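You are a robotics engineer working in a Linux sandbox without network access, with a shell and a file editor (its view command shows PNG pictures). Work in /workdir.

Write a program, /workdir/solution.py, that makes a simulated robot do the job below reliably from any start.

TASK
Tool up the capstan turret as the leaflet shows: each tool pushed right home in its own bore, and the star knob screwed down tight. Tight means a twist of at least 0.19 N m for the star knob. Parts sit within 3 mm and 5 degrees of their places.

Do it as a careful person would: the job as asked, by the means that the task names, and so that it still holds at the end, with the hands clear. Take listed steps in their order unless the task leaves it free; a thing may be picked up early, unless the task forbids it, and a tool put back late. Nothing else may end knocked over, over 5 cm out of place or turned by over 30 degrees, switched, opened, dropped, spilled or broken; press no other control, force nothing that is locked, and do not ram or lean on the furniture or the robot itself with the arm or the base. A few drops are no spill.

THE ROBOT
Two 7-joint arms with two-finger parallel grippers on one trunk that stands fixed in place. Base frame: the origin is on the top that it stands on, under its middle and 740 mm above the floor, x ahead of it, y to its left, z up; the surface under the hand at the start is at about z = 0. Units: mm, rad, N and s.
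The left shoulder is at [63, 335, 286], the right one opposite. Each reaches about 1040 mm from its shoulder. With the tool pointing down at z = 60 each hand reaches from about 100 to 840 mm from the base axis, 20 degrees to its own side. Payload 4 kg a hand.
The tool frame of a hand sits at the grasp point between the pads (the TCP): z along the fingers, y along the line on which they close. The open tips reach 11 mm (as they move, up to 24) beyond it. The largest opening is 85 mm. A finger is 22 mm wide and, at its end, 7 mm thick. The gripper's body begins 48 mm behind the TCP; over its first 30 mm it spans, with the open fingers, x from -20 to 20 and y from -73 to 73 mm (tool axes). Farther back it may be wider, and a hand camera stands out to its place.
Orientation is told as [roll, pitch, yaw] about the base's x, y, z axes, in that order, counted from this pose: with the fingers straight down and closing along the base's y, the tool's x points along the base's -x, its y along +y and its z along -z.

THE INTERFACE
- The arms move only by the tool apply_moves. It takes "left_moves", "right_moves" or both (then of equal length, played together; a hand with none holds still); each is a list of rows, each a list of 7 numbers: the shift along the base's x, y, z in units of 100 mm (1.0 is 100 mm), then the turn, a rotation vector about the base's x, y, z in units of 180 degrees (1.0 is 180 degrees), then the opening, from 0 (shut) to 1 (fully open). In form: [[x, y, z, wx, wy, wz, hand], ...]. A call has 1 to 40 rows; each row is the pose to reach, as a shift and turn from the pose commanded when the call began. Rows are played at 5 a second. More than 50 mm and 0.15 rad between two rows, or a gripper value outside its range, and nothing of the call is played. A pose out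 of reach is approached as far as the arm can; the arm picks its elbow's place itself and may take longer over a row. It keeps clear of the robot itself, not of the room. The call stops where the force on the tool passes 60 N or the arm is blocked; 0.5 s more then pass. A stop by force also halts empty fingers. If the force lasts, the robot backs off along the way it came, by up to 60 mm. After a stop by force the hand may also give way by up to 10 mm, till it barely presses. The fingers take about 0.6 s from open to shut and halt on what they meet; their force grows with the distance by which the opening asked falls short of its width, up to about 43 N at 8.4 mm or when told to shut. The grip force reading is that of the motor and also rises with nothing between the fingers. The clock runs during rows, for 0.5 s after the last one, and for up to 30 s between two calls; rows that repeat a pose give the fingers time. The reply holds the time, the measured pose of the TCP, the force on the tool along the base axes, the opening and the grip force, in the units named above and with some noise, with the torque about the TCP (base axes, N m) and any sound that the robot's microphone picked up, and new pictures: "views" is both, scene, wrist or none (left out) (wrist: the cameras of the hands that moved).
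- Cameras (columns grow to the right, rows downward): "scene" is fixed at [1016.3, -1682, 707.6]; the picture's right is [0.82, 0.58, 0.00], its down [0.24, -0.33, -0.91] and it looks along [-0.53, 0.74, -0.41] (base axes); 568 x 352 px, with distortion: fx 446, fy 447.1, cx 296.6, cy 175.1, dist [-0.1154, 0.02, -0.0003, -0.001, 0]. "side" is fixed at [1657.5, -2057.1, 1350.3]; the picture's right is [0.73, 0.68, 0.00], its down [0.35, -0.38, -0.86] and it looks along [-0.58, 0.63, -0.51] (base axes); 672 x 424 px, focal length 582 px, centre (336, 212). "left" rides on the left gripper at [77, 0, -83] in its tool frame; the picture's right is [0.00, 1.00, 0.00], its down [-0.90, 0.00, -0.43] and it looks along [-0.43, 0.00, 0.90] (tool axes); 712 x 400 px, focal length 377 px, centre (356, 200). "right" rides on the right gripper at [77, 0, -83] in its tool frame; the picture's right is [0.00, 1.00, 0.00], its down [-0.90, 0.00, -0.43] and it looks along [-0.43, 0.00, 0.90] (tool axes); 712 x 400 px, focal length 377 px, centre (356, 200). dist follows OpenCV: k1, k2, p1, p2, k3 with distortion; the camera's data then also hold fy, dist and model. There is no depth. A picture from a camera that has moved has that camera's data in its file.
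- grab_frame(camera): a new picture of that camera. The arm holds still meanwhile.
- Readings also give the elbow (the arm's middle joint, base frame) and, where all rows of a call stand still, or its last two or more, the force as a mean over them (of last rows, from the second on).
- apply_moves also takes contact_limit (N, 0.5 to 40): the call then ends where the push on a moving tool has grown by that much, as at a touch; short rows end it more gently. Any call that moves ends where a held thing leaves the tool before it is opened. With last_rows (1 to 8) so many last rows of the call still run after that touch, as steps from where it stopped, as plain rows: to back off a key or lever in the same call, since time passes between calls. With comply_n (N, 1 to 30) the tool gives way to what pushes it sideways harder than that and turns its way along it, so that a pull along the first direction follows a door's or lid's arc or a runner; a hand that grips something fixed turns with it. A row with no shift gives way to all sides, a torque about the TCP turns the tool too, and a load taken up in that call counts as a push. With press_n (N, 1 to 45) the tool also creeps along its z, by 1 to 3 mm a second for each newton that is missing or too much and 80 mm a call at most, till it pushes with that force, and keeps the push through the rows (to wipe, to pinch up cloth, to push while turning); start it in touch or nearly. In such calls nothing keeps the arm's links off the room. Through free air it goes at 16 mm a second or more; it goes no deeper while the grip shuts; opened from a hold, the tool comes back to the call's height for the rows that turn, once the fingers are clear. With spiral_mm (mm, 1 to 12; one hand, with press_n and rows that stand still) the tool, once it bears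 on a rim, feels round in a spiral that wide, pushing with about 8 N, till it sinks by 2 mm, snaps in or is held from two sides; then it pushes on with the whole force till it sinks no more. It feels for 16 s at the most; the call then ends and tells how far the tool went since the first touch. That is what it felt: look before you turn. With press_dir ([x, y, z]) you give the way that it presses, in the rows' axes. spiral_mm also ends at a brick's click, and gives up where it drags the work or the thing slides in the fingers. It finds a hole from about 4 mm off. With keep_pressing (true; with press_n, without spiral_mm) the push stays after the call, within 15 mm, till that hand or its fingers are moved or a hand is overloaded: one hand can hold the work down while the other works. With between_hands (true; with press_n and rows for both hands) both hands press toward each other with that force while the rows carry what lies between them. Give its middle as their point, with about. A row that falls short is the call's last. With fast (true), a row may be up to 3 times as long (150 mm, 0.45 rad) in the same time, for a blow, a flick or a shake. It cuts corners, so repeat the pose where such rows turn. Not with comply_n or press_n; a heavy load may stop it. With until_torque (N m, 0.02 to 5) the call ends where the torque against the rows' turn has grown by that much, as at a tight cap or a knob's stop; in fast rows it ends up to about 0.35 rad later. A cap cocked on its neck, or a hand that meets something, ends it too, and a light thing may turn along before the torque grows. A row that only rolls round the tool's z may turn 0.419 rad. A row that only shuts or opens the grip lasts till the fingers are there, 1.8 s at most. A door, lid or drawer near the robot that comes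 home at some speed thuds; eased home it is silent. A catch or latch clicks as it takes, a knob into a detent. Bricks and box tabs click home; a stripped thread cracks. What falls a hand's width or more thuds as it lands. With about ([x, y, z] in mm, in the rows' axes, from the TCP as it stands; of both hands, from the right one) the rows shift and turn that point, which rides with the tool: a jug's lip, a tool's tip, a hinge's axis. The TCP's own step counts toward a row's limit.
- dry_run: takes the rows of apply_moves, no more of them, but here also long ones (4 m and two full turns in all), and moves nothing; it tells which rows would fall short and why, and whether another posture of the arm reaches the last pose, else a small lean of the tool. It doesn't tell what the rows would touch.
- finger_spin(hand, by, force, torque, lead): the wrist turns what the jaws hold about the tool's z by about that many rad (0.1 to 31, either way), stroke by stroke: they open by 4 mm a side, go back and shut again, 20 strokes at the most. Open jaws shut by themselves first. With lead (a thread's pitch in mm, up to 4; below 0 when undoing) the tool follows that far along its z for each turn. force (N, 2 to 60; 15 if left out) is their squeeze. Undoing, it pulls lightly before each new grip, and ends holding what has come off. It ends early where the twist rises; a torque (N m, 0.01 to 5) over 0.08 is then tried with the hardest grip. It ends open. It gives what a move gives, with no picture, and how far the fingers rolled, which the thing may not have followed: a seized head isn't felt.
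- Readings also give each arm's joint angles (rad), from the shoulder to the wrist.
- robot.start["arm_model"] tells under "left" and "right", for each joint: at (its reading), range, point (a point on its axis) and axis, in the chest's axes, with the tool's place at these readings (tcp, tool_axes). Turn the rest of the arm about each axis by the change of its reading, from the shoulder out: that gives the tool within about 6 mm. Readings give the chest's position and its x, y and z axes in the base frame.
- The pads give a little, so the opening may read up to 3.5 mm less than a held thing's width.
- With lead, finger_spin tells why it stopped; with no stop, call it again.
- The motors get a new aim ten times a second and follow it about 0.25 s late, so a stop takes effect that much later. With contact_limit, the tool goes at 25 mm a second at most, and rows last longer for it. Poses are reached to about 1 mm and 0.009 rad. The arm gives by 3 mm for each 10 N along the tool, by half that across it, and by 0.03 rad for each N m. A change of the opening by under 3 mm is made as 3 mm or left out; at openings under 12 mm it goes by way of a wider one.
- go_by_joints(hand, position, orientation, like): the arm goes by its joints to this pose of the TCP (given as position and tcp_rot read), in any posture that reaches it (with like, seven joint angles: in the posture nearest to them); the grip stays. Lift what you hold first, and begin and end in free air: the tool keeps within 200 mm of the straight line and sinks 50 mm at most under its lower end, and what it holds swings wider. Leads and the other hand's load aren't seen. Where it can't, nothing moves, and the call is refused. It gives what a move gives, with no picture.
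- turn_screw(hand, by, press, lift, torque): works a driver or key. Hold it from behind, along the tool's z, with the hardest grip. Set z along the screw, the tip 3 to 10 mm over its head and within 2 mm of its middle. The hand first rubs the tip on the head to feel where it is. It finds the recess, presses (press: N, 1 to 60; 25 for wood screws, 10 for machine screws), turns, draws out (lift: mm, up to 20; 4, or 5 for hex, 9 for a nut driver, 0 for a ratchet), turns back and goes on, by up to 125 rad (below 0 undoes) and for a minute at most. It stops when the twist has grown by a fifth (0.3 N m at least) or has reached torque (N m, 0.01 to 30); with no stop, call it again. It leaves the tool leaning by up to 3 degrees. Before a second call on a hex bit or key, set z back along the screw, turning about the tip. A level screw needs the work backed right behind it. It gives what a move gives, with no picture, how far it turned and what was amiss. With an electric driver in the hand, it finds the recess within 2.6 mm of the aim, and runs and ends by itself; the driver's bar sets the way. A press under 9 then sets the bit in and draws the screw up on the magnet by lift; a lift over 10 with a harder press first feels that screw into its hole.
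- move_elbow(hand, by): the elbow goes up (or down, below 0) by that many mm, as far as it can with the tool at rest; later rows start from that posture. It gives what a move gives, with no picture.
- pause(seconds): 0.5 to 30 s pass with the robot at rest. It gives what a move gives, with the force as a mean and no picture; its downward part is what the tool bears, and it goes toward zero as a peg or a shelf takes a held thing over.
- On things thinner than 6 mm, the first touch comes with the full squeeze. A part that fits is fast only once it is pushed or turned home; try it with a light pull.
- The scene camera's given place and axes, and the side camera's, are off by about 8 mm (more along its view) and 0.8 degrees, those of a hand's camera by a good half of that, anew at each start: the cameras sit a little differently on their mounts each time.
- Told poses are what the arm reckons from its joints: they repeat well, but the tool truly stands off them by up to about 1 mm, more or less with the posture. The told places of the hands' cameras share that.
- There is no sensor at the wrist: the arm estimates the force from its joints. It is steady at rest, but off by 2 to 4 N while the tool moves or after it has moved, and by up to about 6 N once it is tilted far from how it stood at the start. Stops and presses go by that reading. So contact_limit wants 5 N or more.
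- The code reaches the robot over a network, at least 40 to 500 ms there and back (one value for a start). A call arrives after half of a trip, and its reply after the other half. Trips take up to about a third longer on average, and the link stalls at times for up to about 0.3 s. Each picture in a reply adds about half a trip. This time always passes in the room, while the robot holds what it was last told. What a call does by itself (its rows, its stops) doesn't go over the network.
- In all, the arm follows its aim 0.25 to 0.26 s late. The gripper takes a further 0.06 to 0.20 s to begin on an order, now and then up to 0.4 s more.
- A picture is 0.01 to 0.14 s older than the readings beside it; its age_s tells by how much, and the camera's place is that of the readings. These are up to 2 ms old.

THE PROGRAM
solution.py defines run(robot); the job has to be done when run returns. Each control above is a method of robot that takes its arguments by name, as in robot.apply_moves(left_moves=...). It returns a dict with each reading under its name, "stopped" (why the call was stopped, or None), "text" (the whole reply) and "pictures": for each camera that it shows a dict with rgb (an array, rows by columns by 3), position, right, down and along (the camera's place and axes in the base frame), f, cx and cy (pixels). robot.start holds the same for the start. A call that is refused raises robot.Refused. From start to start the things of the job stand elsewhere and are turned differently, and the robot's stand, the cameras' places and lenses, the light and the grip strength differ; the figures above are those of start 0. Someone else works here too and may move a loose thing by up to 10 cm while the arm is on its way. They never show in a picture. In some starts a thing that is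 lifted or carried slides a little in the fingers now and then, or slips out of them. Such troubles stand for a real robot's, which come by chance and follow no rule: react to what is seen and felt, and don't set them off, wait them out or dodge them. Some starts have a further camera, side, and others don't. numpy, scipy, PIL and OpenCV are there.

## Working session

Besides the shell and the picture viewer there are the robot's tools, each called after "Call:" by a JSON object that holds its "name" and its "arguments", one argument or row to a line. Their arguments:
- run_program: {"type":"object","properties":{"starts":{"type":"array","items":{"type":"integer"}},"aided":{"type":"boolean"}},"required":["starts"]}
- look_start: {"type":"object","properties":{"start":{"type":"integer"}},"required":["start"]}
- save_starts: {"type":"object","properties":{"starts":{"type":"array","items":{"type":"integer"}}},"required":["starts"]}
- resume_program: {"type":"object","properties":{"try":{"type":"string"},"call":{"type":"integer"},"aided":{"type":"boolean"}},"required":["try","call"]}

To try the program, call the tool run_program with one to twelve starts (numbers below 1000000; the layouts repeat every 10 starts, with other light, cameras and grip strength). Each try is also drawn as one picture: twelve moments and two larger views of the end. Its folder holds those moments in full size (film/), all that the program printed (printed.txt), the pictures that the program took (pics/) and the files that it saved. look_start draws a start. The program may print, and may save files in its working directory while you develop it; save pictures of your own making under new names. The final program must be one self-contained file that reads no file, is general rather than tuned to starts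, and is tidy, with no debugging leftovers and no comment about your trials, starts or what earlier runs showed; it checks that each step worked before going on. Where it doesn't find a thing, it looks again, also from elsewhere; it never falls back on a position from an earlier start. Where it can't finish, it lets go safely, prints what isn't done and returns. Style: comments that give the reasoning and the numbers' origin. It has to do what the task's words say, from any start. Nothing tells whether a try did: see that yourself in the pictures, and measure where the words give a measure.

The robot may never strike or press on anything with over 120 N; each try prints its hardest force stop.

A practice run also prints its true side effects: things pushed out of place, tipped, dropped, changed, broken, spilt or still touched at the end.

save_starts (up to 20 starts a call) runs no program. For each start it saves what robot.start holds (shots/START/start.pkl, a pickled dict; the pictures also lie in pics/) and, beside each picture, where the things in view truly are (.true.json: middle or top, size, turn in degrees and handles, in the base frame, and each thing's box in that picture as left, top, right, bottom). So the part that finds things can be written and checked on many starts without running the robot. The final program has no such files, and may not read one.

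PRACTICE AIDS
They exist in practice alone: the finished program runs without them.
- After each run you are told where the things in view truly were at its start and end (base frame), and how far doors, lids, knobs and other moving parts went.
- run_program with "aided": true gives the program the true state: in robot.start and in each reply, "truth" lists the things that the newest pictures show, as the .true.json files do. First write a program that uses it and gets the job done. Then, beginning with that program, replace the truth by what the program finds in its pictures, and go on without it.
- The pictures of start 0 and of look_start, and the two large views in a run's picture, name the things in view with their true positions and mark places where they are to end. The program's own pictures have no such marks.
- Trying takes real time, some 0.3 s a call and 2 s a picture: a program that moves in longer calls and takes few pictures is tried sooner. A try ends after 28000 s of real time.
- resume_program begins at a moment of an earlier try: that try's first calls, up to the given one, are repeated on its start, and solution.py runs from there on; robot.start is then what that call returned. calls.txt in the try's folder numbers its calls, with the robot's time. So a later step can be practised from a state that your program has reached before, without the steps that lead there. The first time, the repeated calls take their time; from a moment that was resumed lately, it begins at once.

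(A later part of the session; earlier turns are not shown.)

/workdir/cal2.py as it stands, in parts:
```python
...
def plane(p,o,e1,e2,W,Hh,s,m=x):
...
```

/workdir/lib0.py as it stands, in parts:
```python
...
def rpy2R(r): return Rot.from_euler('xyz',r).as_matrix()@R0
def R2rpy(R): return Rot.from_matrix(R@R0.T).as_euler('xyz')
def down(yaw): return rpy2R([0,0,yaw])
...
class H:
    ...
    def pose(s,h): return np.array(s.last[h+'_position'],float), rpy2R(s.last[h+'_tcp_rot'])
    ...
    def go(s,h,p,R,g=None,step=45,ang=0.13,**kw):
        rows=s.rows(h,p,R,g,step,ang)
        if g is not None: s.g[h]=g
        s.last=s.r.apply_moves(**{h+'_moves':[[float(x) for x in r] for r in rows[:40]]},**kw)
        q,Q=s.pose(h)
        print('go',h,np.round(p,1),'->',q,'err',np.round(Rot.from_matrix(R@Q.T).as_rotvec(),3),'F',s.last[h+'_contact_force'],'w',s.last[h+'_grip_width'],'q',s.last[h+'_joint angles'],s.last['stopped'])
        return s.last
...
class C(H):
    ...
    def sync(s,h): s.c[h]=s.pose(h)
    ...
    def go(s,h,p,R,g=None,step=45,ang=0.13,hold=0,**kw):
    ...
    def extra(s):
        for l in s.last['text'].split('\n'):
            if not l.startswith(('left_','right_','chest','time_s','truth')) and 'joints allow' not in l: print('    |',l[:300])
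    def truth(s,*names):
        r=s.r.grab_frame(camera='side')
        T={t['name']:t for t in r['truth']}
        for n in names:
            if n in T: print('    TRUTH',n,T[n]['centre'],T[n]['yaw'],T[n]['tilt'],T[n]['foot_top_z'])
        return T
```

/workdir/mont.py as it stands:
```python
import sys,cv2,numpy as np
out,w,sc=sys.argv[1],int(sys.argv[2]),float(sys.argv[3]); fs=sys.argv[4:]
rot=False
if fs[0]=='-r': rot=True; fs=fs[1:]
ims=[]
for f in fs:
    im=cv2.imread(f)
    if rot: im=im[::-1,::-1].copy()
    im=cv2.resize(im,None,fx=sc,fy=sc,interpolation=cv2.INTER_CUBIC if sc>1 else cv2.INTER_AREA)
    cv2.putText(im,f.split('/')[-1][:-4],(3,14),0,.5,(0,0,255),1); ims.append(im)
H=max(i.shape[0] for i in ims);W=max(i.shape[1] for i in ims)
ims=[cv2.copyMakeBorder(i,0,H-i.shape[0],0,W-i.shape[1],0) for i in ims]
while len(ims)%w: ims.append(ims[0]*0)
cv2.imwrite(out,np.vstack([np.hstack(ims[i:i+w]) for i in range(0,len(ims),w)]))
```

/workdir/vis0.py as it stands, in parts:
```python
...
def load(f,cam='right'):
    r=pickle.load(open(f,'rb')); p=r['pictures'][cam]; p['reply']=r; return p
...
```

Call:
{"name": "run_program", "arguments": {
  "starts": [0],
  "aided": true
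}}

```text
start 0: the program ran to its end; ended at 234 s after 36 calls; force stops 0; side effects: none; picture: runs/006_start0/film.png
truly, at the start (base frame, mm): capstan turret middle [222.0, -639.0, 49.0], turned 81.0 degrees; stock stop middle [416.0, -785.0, 13.0], turned -76.0 degrees; countersink middle [346.0, -641.0, 14.0], turned -60.0 degrees; drill chuck middle [58.0, -878.0, 17.0], turned -89.0 degrees; tap holder middle [207.0, -268.0, 27.0], turned -15.0 degrees; knurling head middle [103.0, -1087.0, 19.0], turned -82.0 degrees; die holder middle [389.0, -444.0, 33.0], turned 93.0 degrees; star knob middle [392.0, -335.0, 25.0], turned 120.0 degrees; turret parts board middle [250.0, -979.0, 8.0], turned 83.0 degrees; brown postal box left front ear middle [358.0, 70.0, 2.0], turned to 0.0 degrees (shut 90.0, open 0.0); turret leaflet middle [-66.0, -661.0, 133.0], turned 94.0 degrees; brown postal box inner wall middle [402.0, 170.0, 2.0], turned to 0.0 degrees (shut 90.0, open 0.0); brown postal box front wall middle [357.0, 170.0, 2.0], turned to -0.0 degrees (shut 90.0, open 0.0); brown postal box left side middle [267.0, 69.0, 2.0], turned to 0.0 degrees (shut 90.0, open 0.0); brown postal box middle [267.0, 170.0, 2.0], turned 90.0 degrees; brown postal box right front ear middle [358.0, 270.0, 2.0], turned to 0.0 degrees (shut 90.0, open 0.0)
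truly, at the end (base frame, mm): capstan turret middle [222.0, -639.0, 49.0], turned 81.0 degrees; stock stop middle [416.0, -785.0, 13.0], turned -76.0 degrees; countersink middle [346.0, -641.0, 14.0], turned -60.0 degrees; drill chuck middle [58.0, -878.0, 17.0], turned -89.0 degrees; tap holder middle [207.0, -268.0, 27.0], turned -15.0 degrees; knurling head middle [103.0, -1087.0, 19.0], turned -82.0 degrees; die holder middle [389.0, -444.0, 33.0], turned 93.0 degrees; star knob middle [218.0, -664.0, 101.0], turned -89.0 degrees; turret leaflet middle [-66.0, -661.0, 133.0], turned 94.0 degrees; turret parts board middle [281.0, -369.0, 8.0], turned 85.0 degrees; turret parts board middle [250.0, -979.0, 8.0], turned 83.0 degrees; brown postal box left front ear middle [358.0, 70.0, 2.0], turned to 0.0 degrees (shut 90.0, open 0.0); brown postal box left side middle [267.0, 69.0, 2.0], turned to 0.0 degrees (shut 90.0, open 0.0)
truly, parts that move: brown postal box left front ear turns from 90 (shut) to 0 (open) degrees: 0 at the start, 0 to 0 on the way, 0 at the end; brown postal box inner wall turns from 90 (shut) to 0 (open) degrees: 0 at the start, 0 to 0 on the way, 0 at the end; brown postal box front wall turns from 90 (shut) to 0 (open) degrees: -0 at the start, -0 to -0 on the way, -0 at the end; brown postal box left side turns from 90 (shut) to 0 (open) degrees: 0 at the start, 0 to 0 on the way, 0 at the end; brown postal box right front ear turns from 90 (shut) to 0 (open) degrees: 0 at the start, 0 to 0 on the way, 0 at the end; brown postal box right side turns from 90 (shut) to 0 (open) degrees: 0 at the start, 0 to 0 on the way, 0 at the end
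ean force: [-0.06, 0.52, -0.49]
right_wrist_torque: [-0.04, 0.04, -0.16]
right_grip_width: 66.7
right_gripper_force: 0.1
right_joint angles: [-0.267, 0.775, 1.382, 2.056, -0.883, 1.112, -2.988]
right_elbow: [346.1, -419.1, 581.8]
chest position: [-0.0, 0.1, 285.7]
chest axes: [[1.0, 0.0, 0.0], [0.0, 1.0, 0.0], [0.0, 0.0, 1.0]]
fingers rolled: 13.439
strokes: 5
    TRUTH star knob [218.0, -664.0, 107.0] -21.0 0 [94.0, 120.0]
    TRUTH capstan turret [222.0, -639.0, 49.0] 81.0 0 [0.0, 98.0]
time_s: 181.7
left_position: [391.9, -251.2, 250.6]
left_tcp_rot: [0.014, -1.286, -1.581]
left_contact_force: [-3.6, -3.9, -2.4]
left_mean force: [-3.62, -3.96, -2.43]
left_wrist_torque: [-0.16, -0.29, 0.55]
left_grip_width: 85.3
left_gripper_force: 0.0
left_joint angles: [0.258, 0.843, -0.695, 1.873, -2.077, 0.569, -0.178]
left_elbow: [363.0, 257.0, 569.1]
right_position: [217.9, -664.5, 124.1]
right_tcp_rot: [0.01, 0.001, -1.922]
right_contact_force: [0.7, 0.9, -0.1]
right_mean force: [0.42, 0.83, -0.63]
right_wrist_torque: [0.09, 0.14, -0.11]
right_grip_width: 66.7
right_gripper_force: 0.0
right_joint angles: [-0.258, 0.806, 1.414, 2.065, -0.918, 1.133, -2.953]
right_elbow: [354.8, -419.1, 573.1]
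chest position: [-0.0, 0.1, 285.7]
chest axes: [[1.0, 0.0, 0.0], [0.0, 1.0, 0.0], [0.0, 0.0, 1.0]]
fingers rolled: 12.566
strokes: 5
    TRUTH star knob [218.0, -664.0, 103.0] -20.0 0 [90.0, 117.0]
    TRUTH capstan turret [222.0, -639.0, 49.0] 81.0 0 [0.0, 98.0]
time_s: 233.5
left_position: [391.9, -251.2, 250.5]
left_tcp_rot: [0.014, -1.286, -1.581]
left_contact_force: [-1.7, -1.9, -3.3]
left_mean force: [-1.64, -1.86, -3.23]
left_wrist_torque: [-0.27, -0.11, 0.29]
left_grip_width: 85.3
left_gripper_force: 0.1
left_joint angles: [0.258, 0.843, -0.695, 1.873, -2.077, 0.571, -0.178]
left_elbow: [363.0, 257.0, 569.1]
right_position: [218.2, -663.7, 122.7]
right_tcp_rot: [-0.016, -0.014, 1.067]
right_contact_force: [-0.1, 1.7, 0.0]
right_mean force: [0.12, 1.65, 0.05]
right_wrist_torque: [-0.08, -0.07, 0.05]
right_grip_width: 66.7
right_gripper_force: 0.1
right_joint angles: [-0.686, 0.447, 0.621, 2.054, -0.407, 0.754, -0.513]
right_elbow: [199.1, -451.9, 663.8]
chest position: [-0.0, 0.1, 285.7]
chest axes: [[1.0, 0.0, 0.0], [0.0, 1.0, 0.0], [0.0, 0.0, 1.0]]
fingers rolled: 7.4
strokes: 5
stopped: the twist at the wrist rose to the torque asked for
    TRUTH star knob [218.0, -664.0, 101.0] -89.0 0 [88.0, 115.0]
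    TRUTH capstan turret [222.0, -639.0, 49.0] 81.0 0 [0.0, 98.0]
```

```bash
cd /workdir; grep -E "^go|TRUTH|^stopped|rolled|right_position|right_contact" runs/006_start0/printed.txt | cut -c1-180 | sed -n 8,42p; python3 mont.py tmp/m.png 3 0.9 -r runs/006_start0/{g0,g1,g2,g3,k2}.png runs/006_start0/k{0,1,3,4}.png
```

```text
right_contact_force: [0.1, 1.5, 0.2]
go right [ 392. -335.  124.] d [-0.1  0.  -0.2] err [ 0.003 -0.002  0.002] F [0.3, 1.3, 0.0] T [-0.13, -0.13, -0.02] w 68.0 0.1 None
go right [ 392. -335.   44.] d [-0.1 -0.1 -0.2] err [ 0.001 -0.003  0.004] F [-0.1, 0.2, 1.1] T [0.01, -0.02, 0.06] w 68.0 0.1 None
go right [ 392. -335.   44.] d [-0.4 -0.1 -0.3] err [ 0.003 -0.001  0.004] F [-1.4, -0.1, 0.9] T [0.09, -0.14, 0.0] w 45.1 42.0 None
go right [ 392. -335.  244.] d [-0.5 -0.1  0.4] err [ 0.001 -0.002  0.004] F [-2.0, 1.3, -1.2] T [-0.03, -0.47, 0.02] w 45.1 43.2 None
right_position: [391.7, -335.2, 244.4]
right_contact_force: [-2.2, 1.4, -1.2]
    TRUTH star knob [393.0, -335.0, 226.0] 120.0 0 [212.0, 239.0]
go right [ 218.3 -664.   244. ] d [-0.3  0.3  0.6] err [ 0.006 -0.001  0.003] F [0.7, 0.4, -1.1] T [0.06, 0.03, 0.08] w 45.1 42.4 None
go right [ 218.3 -664.   140. ] d [-0.5  0.2  0. ] err [ 0.005 -0.001  0.002] F [0.1, 1.1, -0.4] T [-0.01, 0.0, 0.04] w 45.1 42.6 None
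    TRUTH star knob [218.0, -665.0, 122.0] 30.0 0 [108.0, 135.0]
go right [ 218.3 -664.   132. ] d [-0.3  0.2 -0.5] err [ 0.005 -0.001  0.002] F [-0.4, 1.0, 0.3] T [-0.09, -0.14, 0.12] w 45.1 42.4 None
    TRUTH star knob [218.0, -665.0, 113.0] 30.0 0 [100.0, 127.0]
go right [ 218.3 -664.   130. ] d [-0.8  1.3  0.2] err [ 0.    -0.004  0.002] F [-1.7, 4.0, 2.3] T [0.13, 0.12, 0.06] w 45.1 43.5 None
    TRUTH star knob [218.0, -664.0, 112.0] 29.0 4 [97.0, 127.0]
go right [ 218.3 -664.   128. ] d [-0.7  1.2  2.2] err [-0.002 -0.006  0.004] F [-2.7, 4.7, 7.4] T [0.23, 0.17, 0.06] w 45.1 42.9 None
    TRUTH star knob [218.0, -664.0, 112.0] 29.0 4 [97.0, 127.0]
right_position: [218.0, -664.4, 127.1]
right_contact_force: [0.0, 0.5, -0.2]
fingers rolled: 13.439
    TRUTH star knob [218.0, -664.0, 107.0] -21.0 0 [94.0, 120.0]
    TRUTH capstan turret [222.0, -639.0, 49.0] 81.0 0 [0.0, 98.0]
right_position: [217.9, -664.5, 124.1]
right_contact_force: [0.7, 0.9, -0.1]
fingers rolled: 12.566
    TRUTH star knob [218.0, -664.0, 103.0] -20.0 0 [90.0, 117.0]
    TRUTH capstan turret [222.0, -639.0, 49.0] 81.0 0 [0.0, 98.0]
right_position: [218.2, -663.7, 122.7]
right_contact_force: [-0.1, 1.7, 0.0]
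fingers rolled: 7.4
stopped: the twist at the wrist rose to the torque asked for
    TRUTH star knob [218.0, -664.0, 101.0] -89.0 0 [88.0, 115.0]
    TRUTH capstan turret [222.0, -639.0, 49.0] 81.0 0 [0.0, 98.0]
```

View /workdir/tmp/m.png

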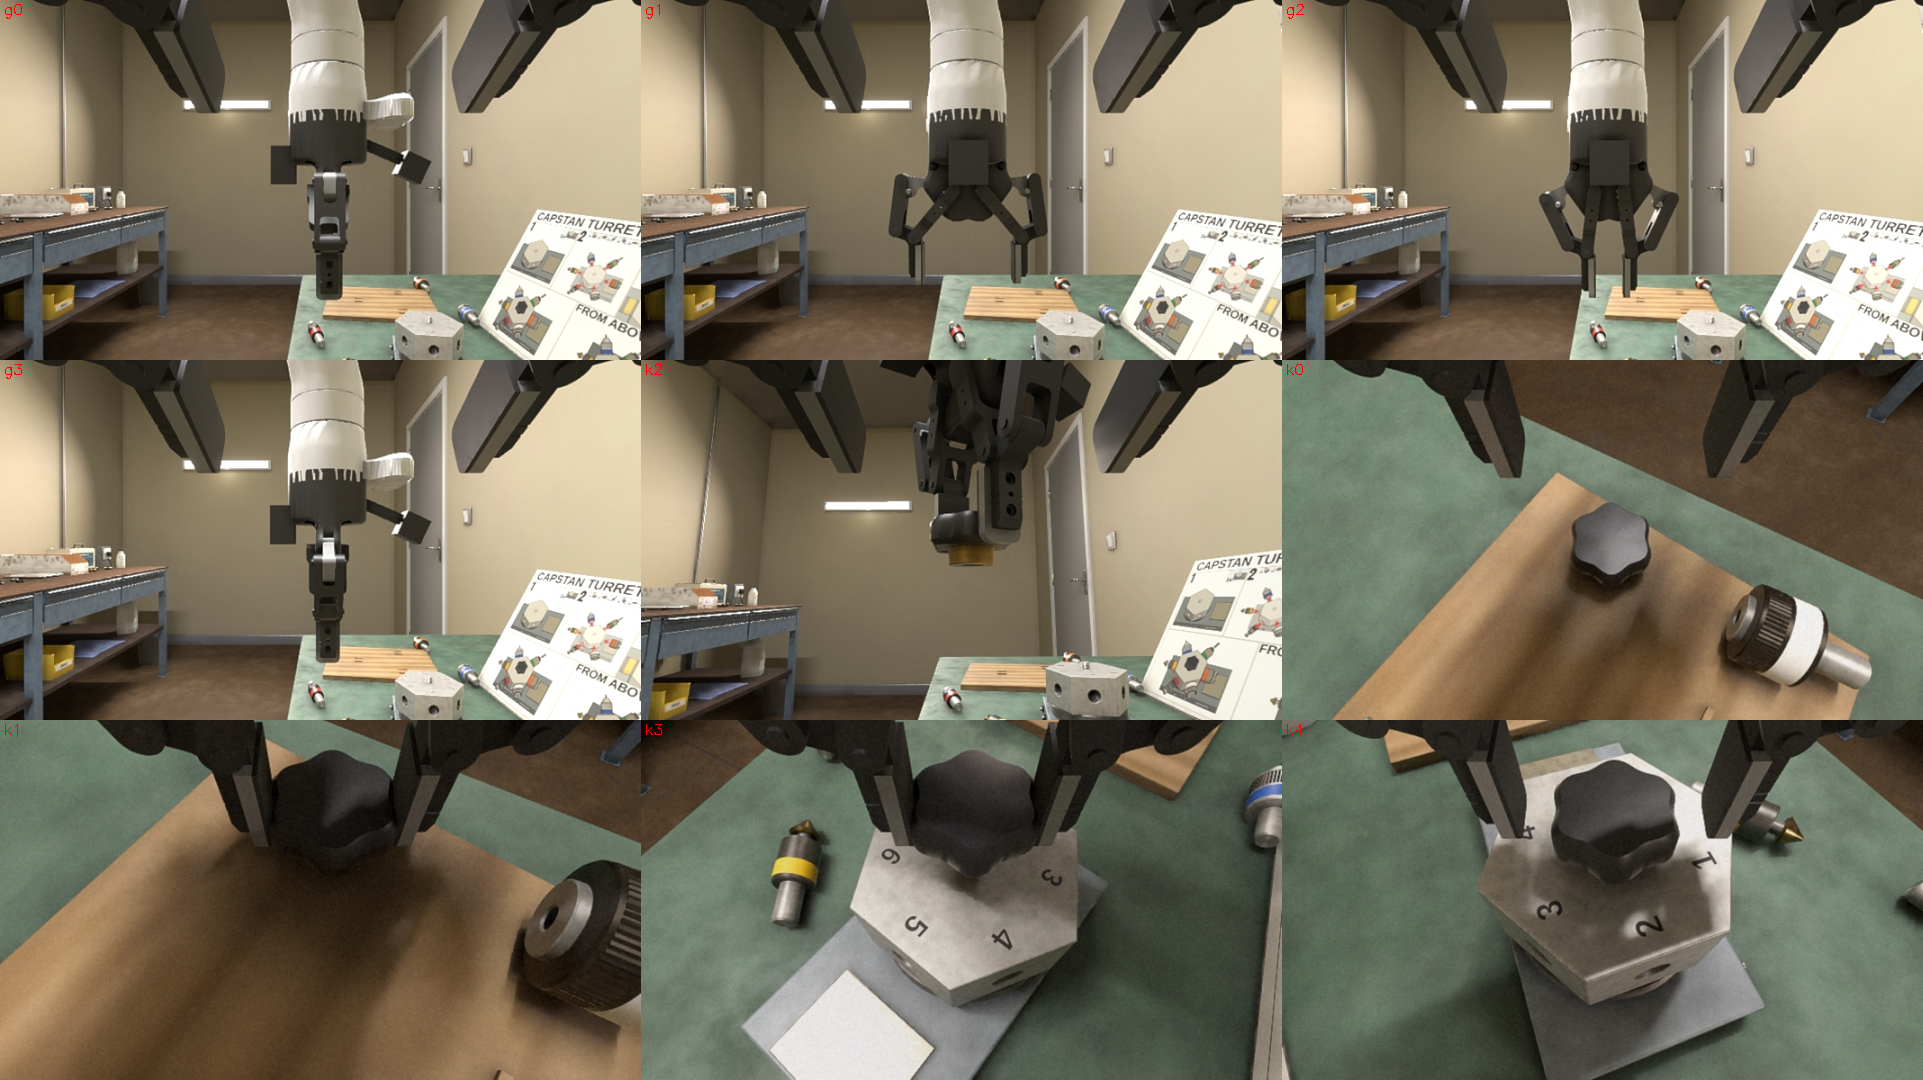

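```bash
cd /workdir; cat > m1.py <<'EOF'
from cal2 import plane
from vis0 import *
from lib0 import rpy2R
ims=[]
for n,ax in (('g0',0),('g1',1),('g2',1),('g3',0)):
    p=load(f'runs/006_start0/{n}.pkl','left'); r=p['reply']; R=rpy2R(r['right_tcp_rot'])
    ims.append(plane(p,np.array(r['right_position']),R[:,ax],-R[:,2],(-80,110) if ax==0 else (-90,90),(-40,230),2,np.zeros(6)))
p=load('runs/006_start0/k2.pkl','left'); r=p['reply']
k=plane(p,np.array([393,-335,212.]),np.array([1.,0,0]),np.array([0,0,1.]),(-35,35),(-10,80),6,np.zeros(6))
cv2.imwrite('tmp/m.png',np.hstack(ims+[k]))
EOF
python3 m1.py; tail -5 runs/006_start0/calls.txt; cat > ex6.py <<'EOF'
def run(robot):
    h=C(robot); a='right'; h.g[a]=0.75
    p,R=h.c[a]
    t=h.truth('star knob')['star knob']
    y=np.radians(t['yaw']+90); y0=R2rpy(R)[2]; y=y0+((y-y0+np.pi/6)%(np.pi/3)-np.pi/6)
    h.go(a,p,down(y)); h.go(a,p,down(y),g=0,hold=2)
    for k in list(range(1,14)):
        r=h.go(a,p,down(y-0.012*k),hold=3); h.truth('star knob','capstan turret')
    p,R=h.pose(a); h.go(a,p,R,g=0.7)
    for tq in (0.3,0.5,0.8,1.2,2.0):
        h.last=r=robot.finger_spin(hand=a,by=3,force=20,torque=tq,lead=2); h.extra(); h.sync(a); h.truth('star knob','capstan turret')
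EOF
cat lib0.py ex6.py > solution.py
```

```text
32 181.7 s finger_spin
33 181.8 s grab_frame
34 233.5 s finger_spin
35 233.5 s grab_frame
36 233.7 s grab_frameTraceback (most recent call last):
  File "/workdir/m1.py", line 6, in <module>
    p=load(f'runs/006_start0/{n}.pkl','left'); r=p['reply']; R=rpy2R(r['right_tcp_rot'])
                                                                     ~^^^^^^^^^^^^^^^^^
KeyError: 'right_tcp_rot'
```

View /workdir/tmp/m.png

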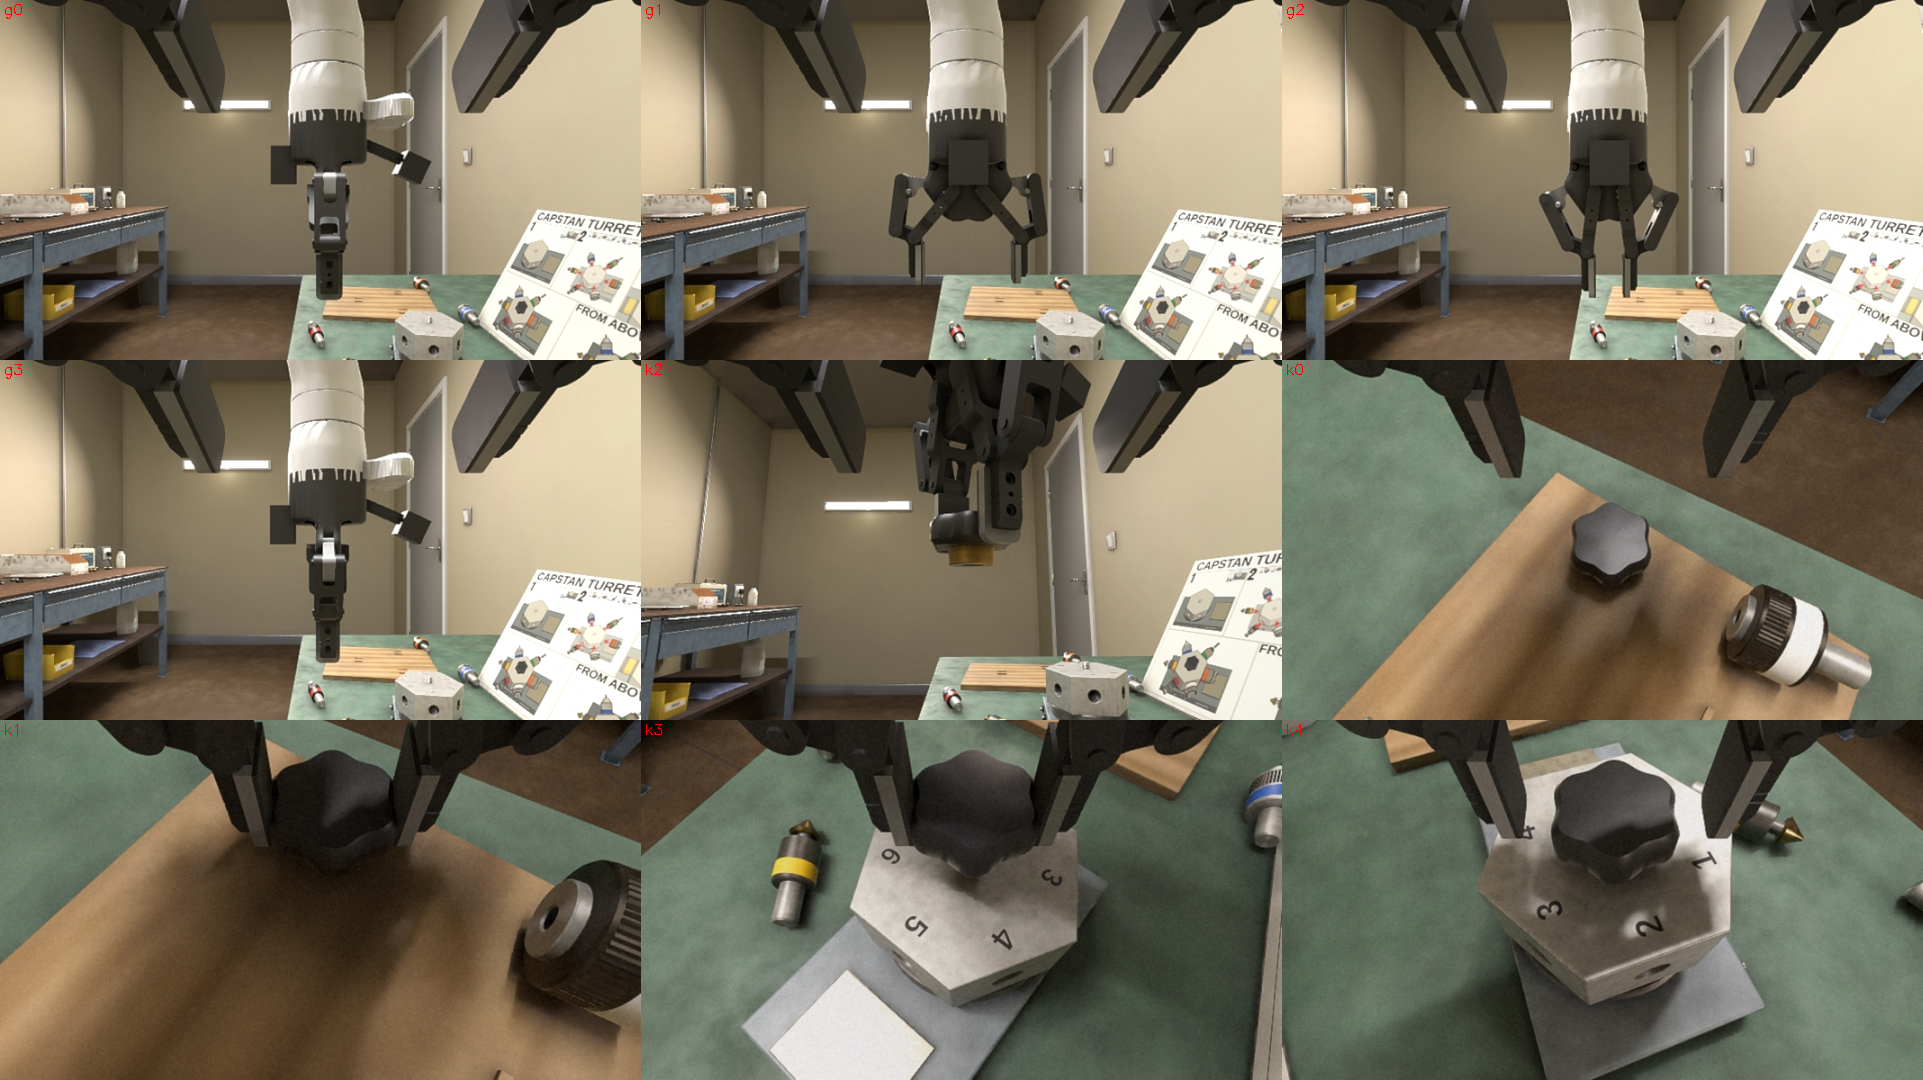

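Call:
{"name": "resume_program", "arguments": {
  "try": "006_start0",
  "call": 35,
  "aided": true
}}

```text
start 0: the program ran to its end; ended at 324 s after 40 calls; force stops 0; side effects: none; picture: runs/007_start0/film.png
truly, at the start (base frame, mm): capstan turret middle [222.0, -639.0, 49.0], turned 81.0 degrees; stock stop middle [416.0, -785.0, 13.0], turned -76.0 degrees; countersink middle [346.0, -641.0, 14.0], turned -60.0 degrees; drill chuck middle [58.0, -878.0, 17.0], turned -89.0 degrees; tap holder middle [207.0, -268.0, 27.0], turned -15.0 degrees; knurling head middle [103.0, -1087.0, 19.0], turned -82.0 degrees; die holder middle [389.0, -444.0, 33.0], turned 93.0 degrees; star knob middle [392.0, -335.0, 25.0], turned 120.0 degrees; turret parts board middle [250.0, -979.0, 8.0], turned 83.0 degrees; brown postal box left front ear middle [358.0, 70.0, 2.0], turned to 0.0 degrees (shut 90.0, open 0.0); turret leaflet middle [-66.0, -661.0, 133.0], turned 94.0 degrees; brown postal box inner wall middle [402.0, 170.0, 2.0], turned to 0.0 degrees (shut 90.0, open 0.0); brown postal box front wall middle [357.0, 170.0, 2.0], turned to -0.0 degrees (shut 90.0, open 0.0); brown postal box left side middle [267.0, 69.0, 2.0], turned to 0.0 degrees (shut 90.0, open 0.0); brown postal box middle [267.0, 170.0, 2.0], turned 90.0 degrees; brown postal box right front ear middle [358.0, 270.0, 2.0], turned to 0.0 degrees (shut 90.0, open 0.0)
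truly, at the end (base frame, mm): capstan turret middle [222.0, -639.0, 49.0], turned 81.0 degrees; stock stop middle [416.0, -785.0, 13.0], turned -76.0 degrees; countersink middle [346.0, -641.0, 14.0], turned -60.0 degrees; drill chuck middle [58.0, -878.0, 17.0], turned -89.0 degrees; tap holder middle [207.0, -268.0, 27.0], turned -15.0 degrees; knurling head middle [103.0, -1087.0, 19.0], turned -82.0 degrees; die holder middle [389.0, -444.0, 33.0], turned 93.0 degrees; star knob middle [218.0, -664.0, 101.0], turned -93.0 degrees; turret leaflet middle [-66.0, -661.0, 133.0], turned 94.0 degrees; turret parts board middle [281.0, -369.0, 8.0], turned 85.0 degrees; turret parts board middle [250.0, -979.0, 8.0], turned 83.0 degrees; brown postal box left front ear middle [358.0, 70.0, 2.0], turned to 0.0 degrees (shut 90.0, open 0.0); brown postal box left side middle [267.0, 69.0, 2.0], turned to 0.0 degrees (shut 90.0, open 0.0)
truly, parts that move: brown postal box left front ear turns from 90 (shut) to 0 (open) degrees: 0 at the start, 0 to 0 on the way, 0 at the end; brown postal box inner wall turns from 90 (shut) to 0 (open) degrees: 0 at the start, 0 to 0 on the way, 0 at the end; brown postal box front wall turns from 90 (shut) to 0 (open) degrees: -0 at the start, -0 to -0 on the way, -0 at the end; brown postal box left side turns from 90 (shut) to 0 (open) degrees: 0 at the start, 0 to 0 on the way, 0 at the end; brown postal box right front ear turns from 90 (shut) to 0 (open) degrees: 0 at the start, 0 to 0 on the way, 0 at the end; brown postal box right side turns from 90 (shut) to 0 (open) degrees: 0 at the start, 0 to 0 on the way, 0 at the end
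 T [0.07, -0.02, 1.34] w 45.1 42.7 None
    TRUTH star knob [218.0, -664.0, 101.0] -93.0 0 [88.0, 115.0]
    TRUTH capstan turret [222.0, -639.0, 49.0] 81.0 0 [0.0, 98.0]
go right [ 218.1 -663.6  122.6] d [0.4 0.1 0. ] err [ 0.     0.    -0.046] F [-1.4, 0.9, 0.3] T [-0.06, -0.05, 1.56] w 45.1 42.7 None
    TRUTH star knob [218.0, -664.0, 101.0] -93.0 0 [88.0, 115.0]
    TRUTH capstan turret [222.0, -639.0, 49.0] 81.0 0 [0.0, 98.0]
go right [ 218.1 -663.6  122.6] d [0.4 0.1 0. ] err [ 0.     0.    -0.053] F [-2.1, 0.8, 0.3] T [-0.01, -0.08, 1.69] w 45.1 42.7 None
    TRUTH star knob [218.0, -664.0, 101.0] -93.0 0 [88.0, 115.0]
    TRUTH capstan turret [222.0, -639.0, 49.0] 81.0 0 [0.0, 98.0]
go right [ 218.1 -663.6  122.6] d [0.5 0.2 0. ] err [ 0.    0.   -0.06] F [-1.7, 1.0, 0.2] T [0.03, -0.05, 1.86] w 45.1 43.2 None
    TRUTH star knob [218.0, -664.0, 101.0] -93.0 0 [88.0, 115.0]
    TRUTH capstan turret [222.0, -639.0, 49.0] 81.0 0 [0.0, 98.0]
go right [ 218.1 -663.6  122.6] d [0.4 0.1 0. ] err [ 0.     0.    -0.063] F [1.0, 1.3, 0.0] T [0.01, -0.03, 2.06] w 45.6 42.8 None
    TRUTH star knob [218.0, -664.0, 101.0] -93.0 0 [88.0, 115.0]
    TRUTH capstan turret [222.0, -639.0, 49.0] 81.0 0 [0.0, 98.0]
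go right [ 218.5 -663.5  122.6] d [0.1 0.  0. ] err [0.    0.    0.002] F [0.7, -0.5, -0.3] T [0.13, 0.05, 0.11] w 59.9 0.0 None
    | fingers rolled: 0.0
    | strokes: 2
    | stopped: the twist at the wrist rose to the torque asked for
    TRUTH star knob [218.0, -664.0, 101.0] -92.0 0 [88.0, 115.0]
    TRUTH capstan turret [222.0, -639.0, 49.0] 81.0 0 [0.0, 98.0]
    | fingers rolled: 0.017
    | strokes: 2
    | stopped: the twist at the wrist rose to the torque asked for
    TRUTH star knob [218.0, -664.0, 101.0] -92.0 0 [88.0, 115.0]
    TRUTH capstan turret [222.0, -639.0, 49.0] 81.0 0 [0.0, 98.0]
    | fingers rolled: 0.017
    | strokes: 2
    | stopped: the twist at the wrist rose to the torque asked for
    TRUTH star knob [218.0, -664.0, 101.0] -92.0 0 [88.0, 115.0]
    TRUTH capstan turret [222.0, -639.0, 49.0] 81.0 0 [0.0, 98.0]
    | fingers rolled: 0.017
    | strokes: 2
    | stopped: the twist at the wrist rose to the torque asked for
    TRUTH star knob [218.0, -664.0, 101.0] -91.0 0 [88.0, 115.0]
    TRUTH capstan turret [222.0, -639.0, 49.0] 81.0 0 [0.0, 98.0]
    | fingers rolled: 3.002
    | strokes: 3
    TRUTH star knob [218.0, -664.0, 101.0] -93.0 0 [88.0, 115.0]
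    TRUTH capstan turret [222.0, -639.0, 49.0] 81.0 0 [0.0, 98.0]
```

```bash
cd /workdir; grep -v capstan runs/007_start0/printed.txt | cut -c1-150 | sed 's/go right \[[^]]*\]//' | head -26; sed -i "s/R=rpy2R(r\['right_tcp_rot'\])/R=rpy2R([0,0,np.pi\/2*ax])/; s/np.array(r\['right_position'\])/np.array([400,-400,250.])/" m1.py; python3 m1.py; python3 -c "
import pickle;print(pickle.load(open('runs/006_start0/g0.pkl','rb')).keys())"
```

```text
    TRUTH star knob [218.0, -664.0, 101.0] -89.0 0 [88.0, 115.0]
 d [ 0.2  0.  -0.1] err [-0.002  0.001 -0.   ] F [0.5, 1.7, 0.7] T [-0.11, 0.07, 0.0] w 64.0 0.0 None
 d [ 0.3 -0.1  0. ] err [-0.002  0.001 -0.   ] F [0.7, 1.4, 0.4] T [-0.05, 0.11, 0.02] w 45.1 43.1 None
 d [ 0.3 -0.1  0. ] err [-0.002  0.001 -0.012] F [0.3, 1.3, 0.3] T [-0.04, 0.12, 0.29] w 45.1 42.9 None
    TRUTH star knob [218.0, -664.0, 101.0] -89.0 0 [88.0, 115.0]
 d [ 0.3 -0.1  0. ] err [-0.002  0.001 -0.012] F [0.2, 1.3, 0.3] T [-0.07, 0.07, 0.44] w 45.1 42.4 None
    TRUTH star knob [218.0, -664.0, 101.0] -90.0 0 [88.0, 115.0]
 d [ 0.3 -0.1  0. ] err [-0.002  0.001 -0.011] F [-0.6, 1.6, -0.2] T [-0.13, -0.02, 0.47] w 45.1 42.1 None
    TRUTH star knob [218.0, -664.0, 101.0] -91.0 0 [88.0, 115.0]
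 d [ 0.3 -0.1  0. ] err [-0.002  0.001 -0.011] F [-0.5, 1.3, 0.6] T [-0.06, -0.04, 0.4] w 45.1 42.9 None
    TRUTH star knob [218.0, -664.0, 101.0] -91.0 0 [88.0, 115.0]
 d [ 0.3 -0.1  0. ] err [-0.002  0.001 -0.011] F [-0.1, 0.7, 0.7] T [0.03, -0.03, 0.42] w 45.1 42.5 None
    TRUTH star knob [218.0, -664.0, 101.0] -92.0 0 [88.0, 115.0]
 d [ 0.3 -0.1  0. ] err [-0.002  0.001 -0.011] F [-0.5, 1.0, 0.6] T [0.05, -0.01, 0.37] w 45.1 42.3 None
    TRUTH star knob [218.0, -664.0, 101.0] -93.0 0 [88.0, 115.0]
 d [ 0.3 -0.1  0. ] err [-0.002  0.001 -0.021] F [-0.9, 1.1, 0.5] T [-0.01, -0.04, 0.54] w 45.1 43.2 None
    TRUTH star knob [218.0, -664.0, 101.0] -93.0 0 [88.0, 115.0]
 d [ 0.3 -0.1  0. ] err [ 0.     0.    -0.033] F [-1.6, 1.0, 0.5] T [0.0, -0.04, 1.18] w 45.1 43.0 None
    TRUTH star knob [218.0, -664.0, 101.0] -93.0 0 [88.0, 115.0]
 d [0.3 0.  0. ] err [ 0.    0.   -0.04] F [-1.6, 0.7, 0.2] T [0.07, -0.02, 1.34] w 45.1 42.7 None
    TRUTH star knob [218.0, -664.0, 101.0] -93.0 0 [88.0, 115.0]
 d [0.4 0.1 0. ] err [ 0.     0.    -0.046] F [-1.4, 0.9, 0.3] T [-0.06, -0.05, 1.56] w 45.1 42.7 None
    TRUTH star knob [218.0, -664.0, 101.0] -93.0 0 [88.0, 115.0]
 d [0.4 0.1 0. ] err [ 0.     0.    -0.053] F [-2.1, 0.8, 0.3] T [-0.01, -0.08, 1.69] w 45.1 42.7 None
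    TRUTH star knob [218.0, -664.0, 101.0] -93.0 0 [88.0, 115.0]
 d [0.5 0.2 0. ] err [ 0.    0.   -0.06] F [-1.7, 1.0, 0.2] T [0.03, -0.05, 1.86] w 45.1 43.2 None
dict_keys(['stopped', 'text', 'taken', 'truth', 'pictures'])
```

View /workdir/tmp/m.png

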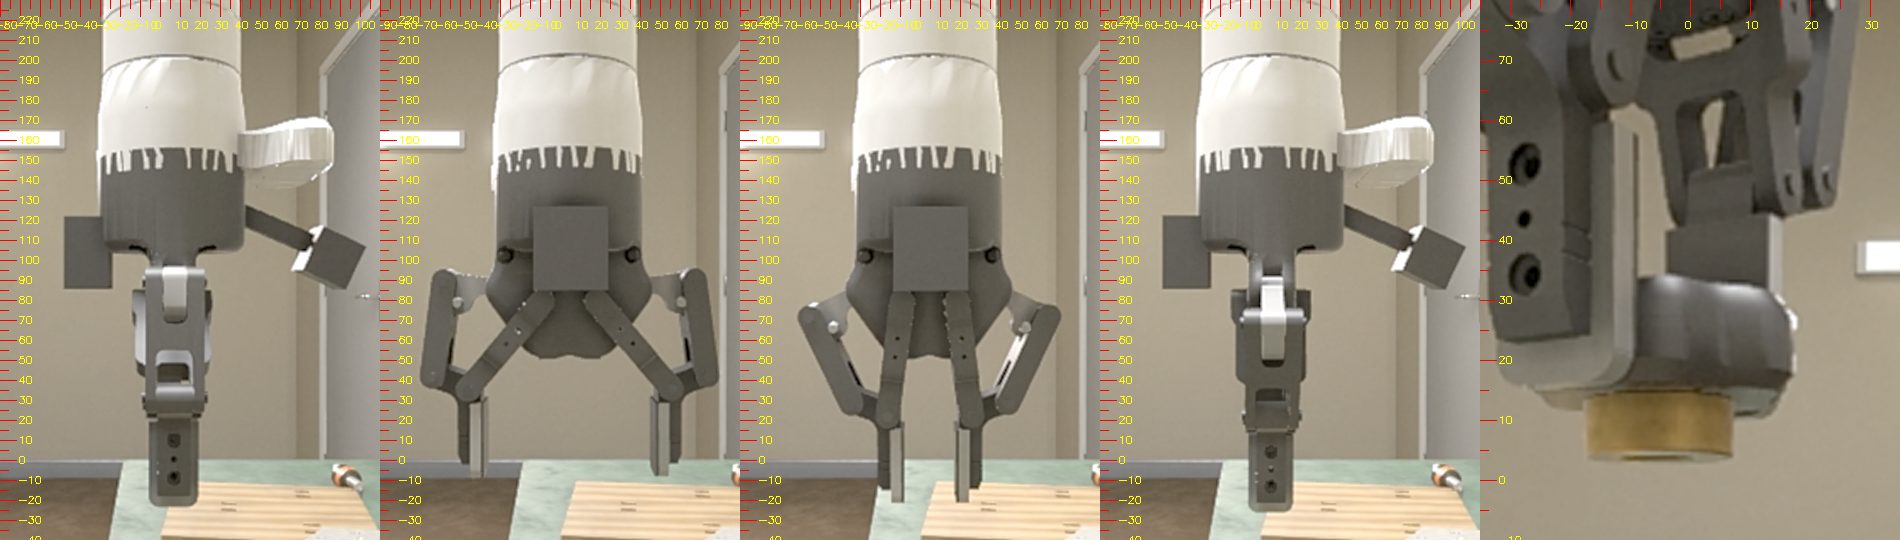

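```bash
cd /workdir; grep -i -E "crack|sound" runs/007_start0/printed.txt | head -3; cat > m2.py <<'EOF'
import pickle,json,numpy as np,cv2
def pj(p,X):
    R=np.array([p['right'],p['down'],p['along']]); Y=(np.array(X,float)-p['position'])@R.T
    K=np.array([[p['f'],0,p['cx']],[0,p.get('fy',p['f']),p['cy']],[0,0,1]])
    return cv2.projectPoints(Y.reshape(-1,3),np.zeros(3),np.zeros(3),K,p.get('dist',np.zeros(5)))[0][:,0]
ims=[]
for s in (1,2,3,5,9,13,17,18):
    p=pickle.load(open(f'shots/{s}/start.pkl','rb'))['pictures']['scene']
    im=cv2.resize(p['rgb'][...,::-1],None,fx=2,fy=2,interpolation=cv2.INTER_CUBIC)
    for a,b in [((0,0,0),(0,0,800)),((-100,0,0),(100,0,0)),((0,-100,0),(0,100,0))]+[((-50,0,z),(50,0,z)) for z in range(100,800,100)]:
        u=pj(p,np.linspace(a,b,10))*2; cv2.polylines(im,[u.astype(np.int32)],False,(0,0,255),1)
    c=int(pj(p,[0,0,200])[0,0]*2); x0=int(np.clip(c-120,0,im.shape[1]-240)); ims.append(cv2.copyMakeBorder(im[:520,x0:x0+240],0,520-min(520,im.shape[0]),0,0,0))
L=[]
for s in range(10):
    best=None
    for k in (s,s+10):
        st=pickle.load(open(f'shots/{k}/start.pkl','rb'))
        p=st['pictures']['scene']; L.append(p['rgb'][...,::-1])
L2=[]
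for s in range(10):
    t=[t for k in (s,s+10) for c in ('scene','side','right') for t in json.load(open(f'shots/{k}/pics/000_{c}.true.json'))['things'] if t['name']=='turret leaflet']
    c=t[0]['centre'] if t else [-80,-330,133]
    for k in (s,s+10):
        p=pickle.load(open(f'shots/{k}/start.pkl','rb'))['pictures']['scene']; u=pj(p,c)[0]; d=np.linalg.norm(p['position']-c); r=200*p['f']/d
        L2.append(cv2.warpAffine(p['rgb'][...,::-1],np.array([[96/r,0,96-u[0]*96/r],[0,96/r,96-u[1]*96/r]]),(192,192),flags=cv2.INTER_CUBIC))
cv2.imwrite('tmp/m.png',np.vstack([np.hstack(ims),np.hstack(L2[0::2]),np.hstack(L2[1::2])]))
EOF
python3 m2.py
```

```text
(no output)
```

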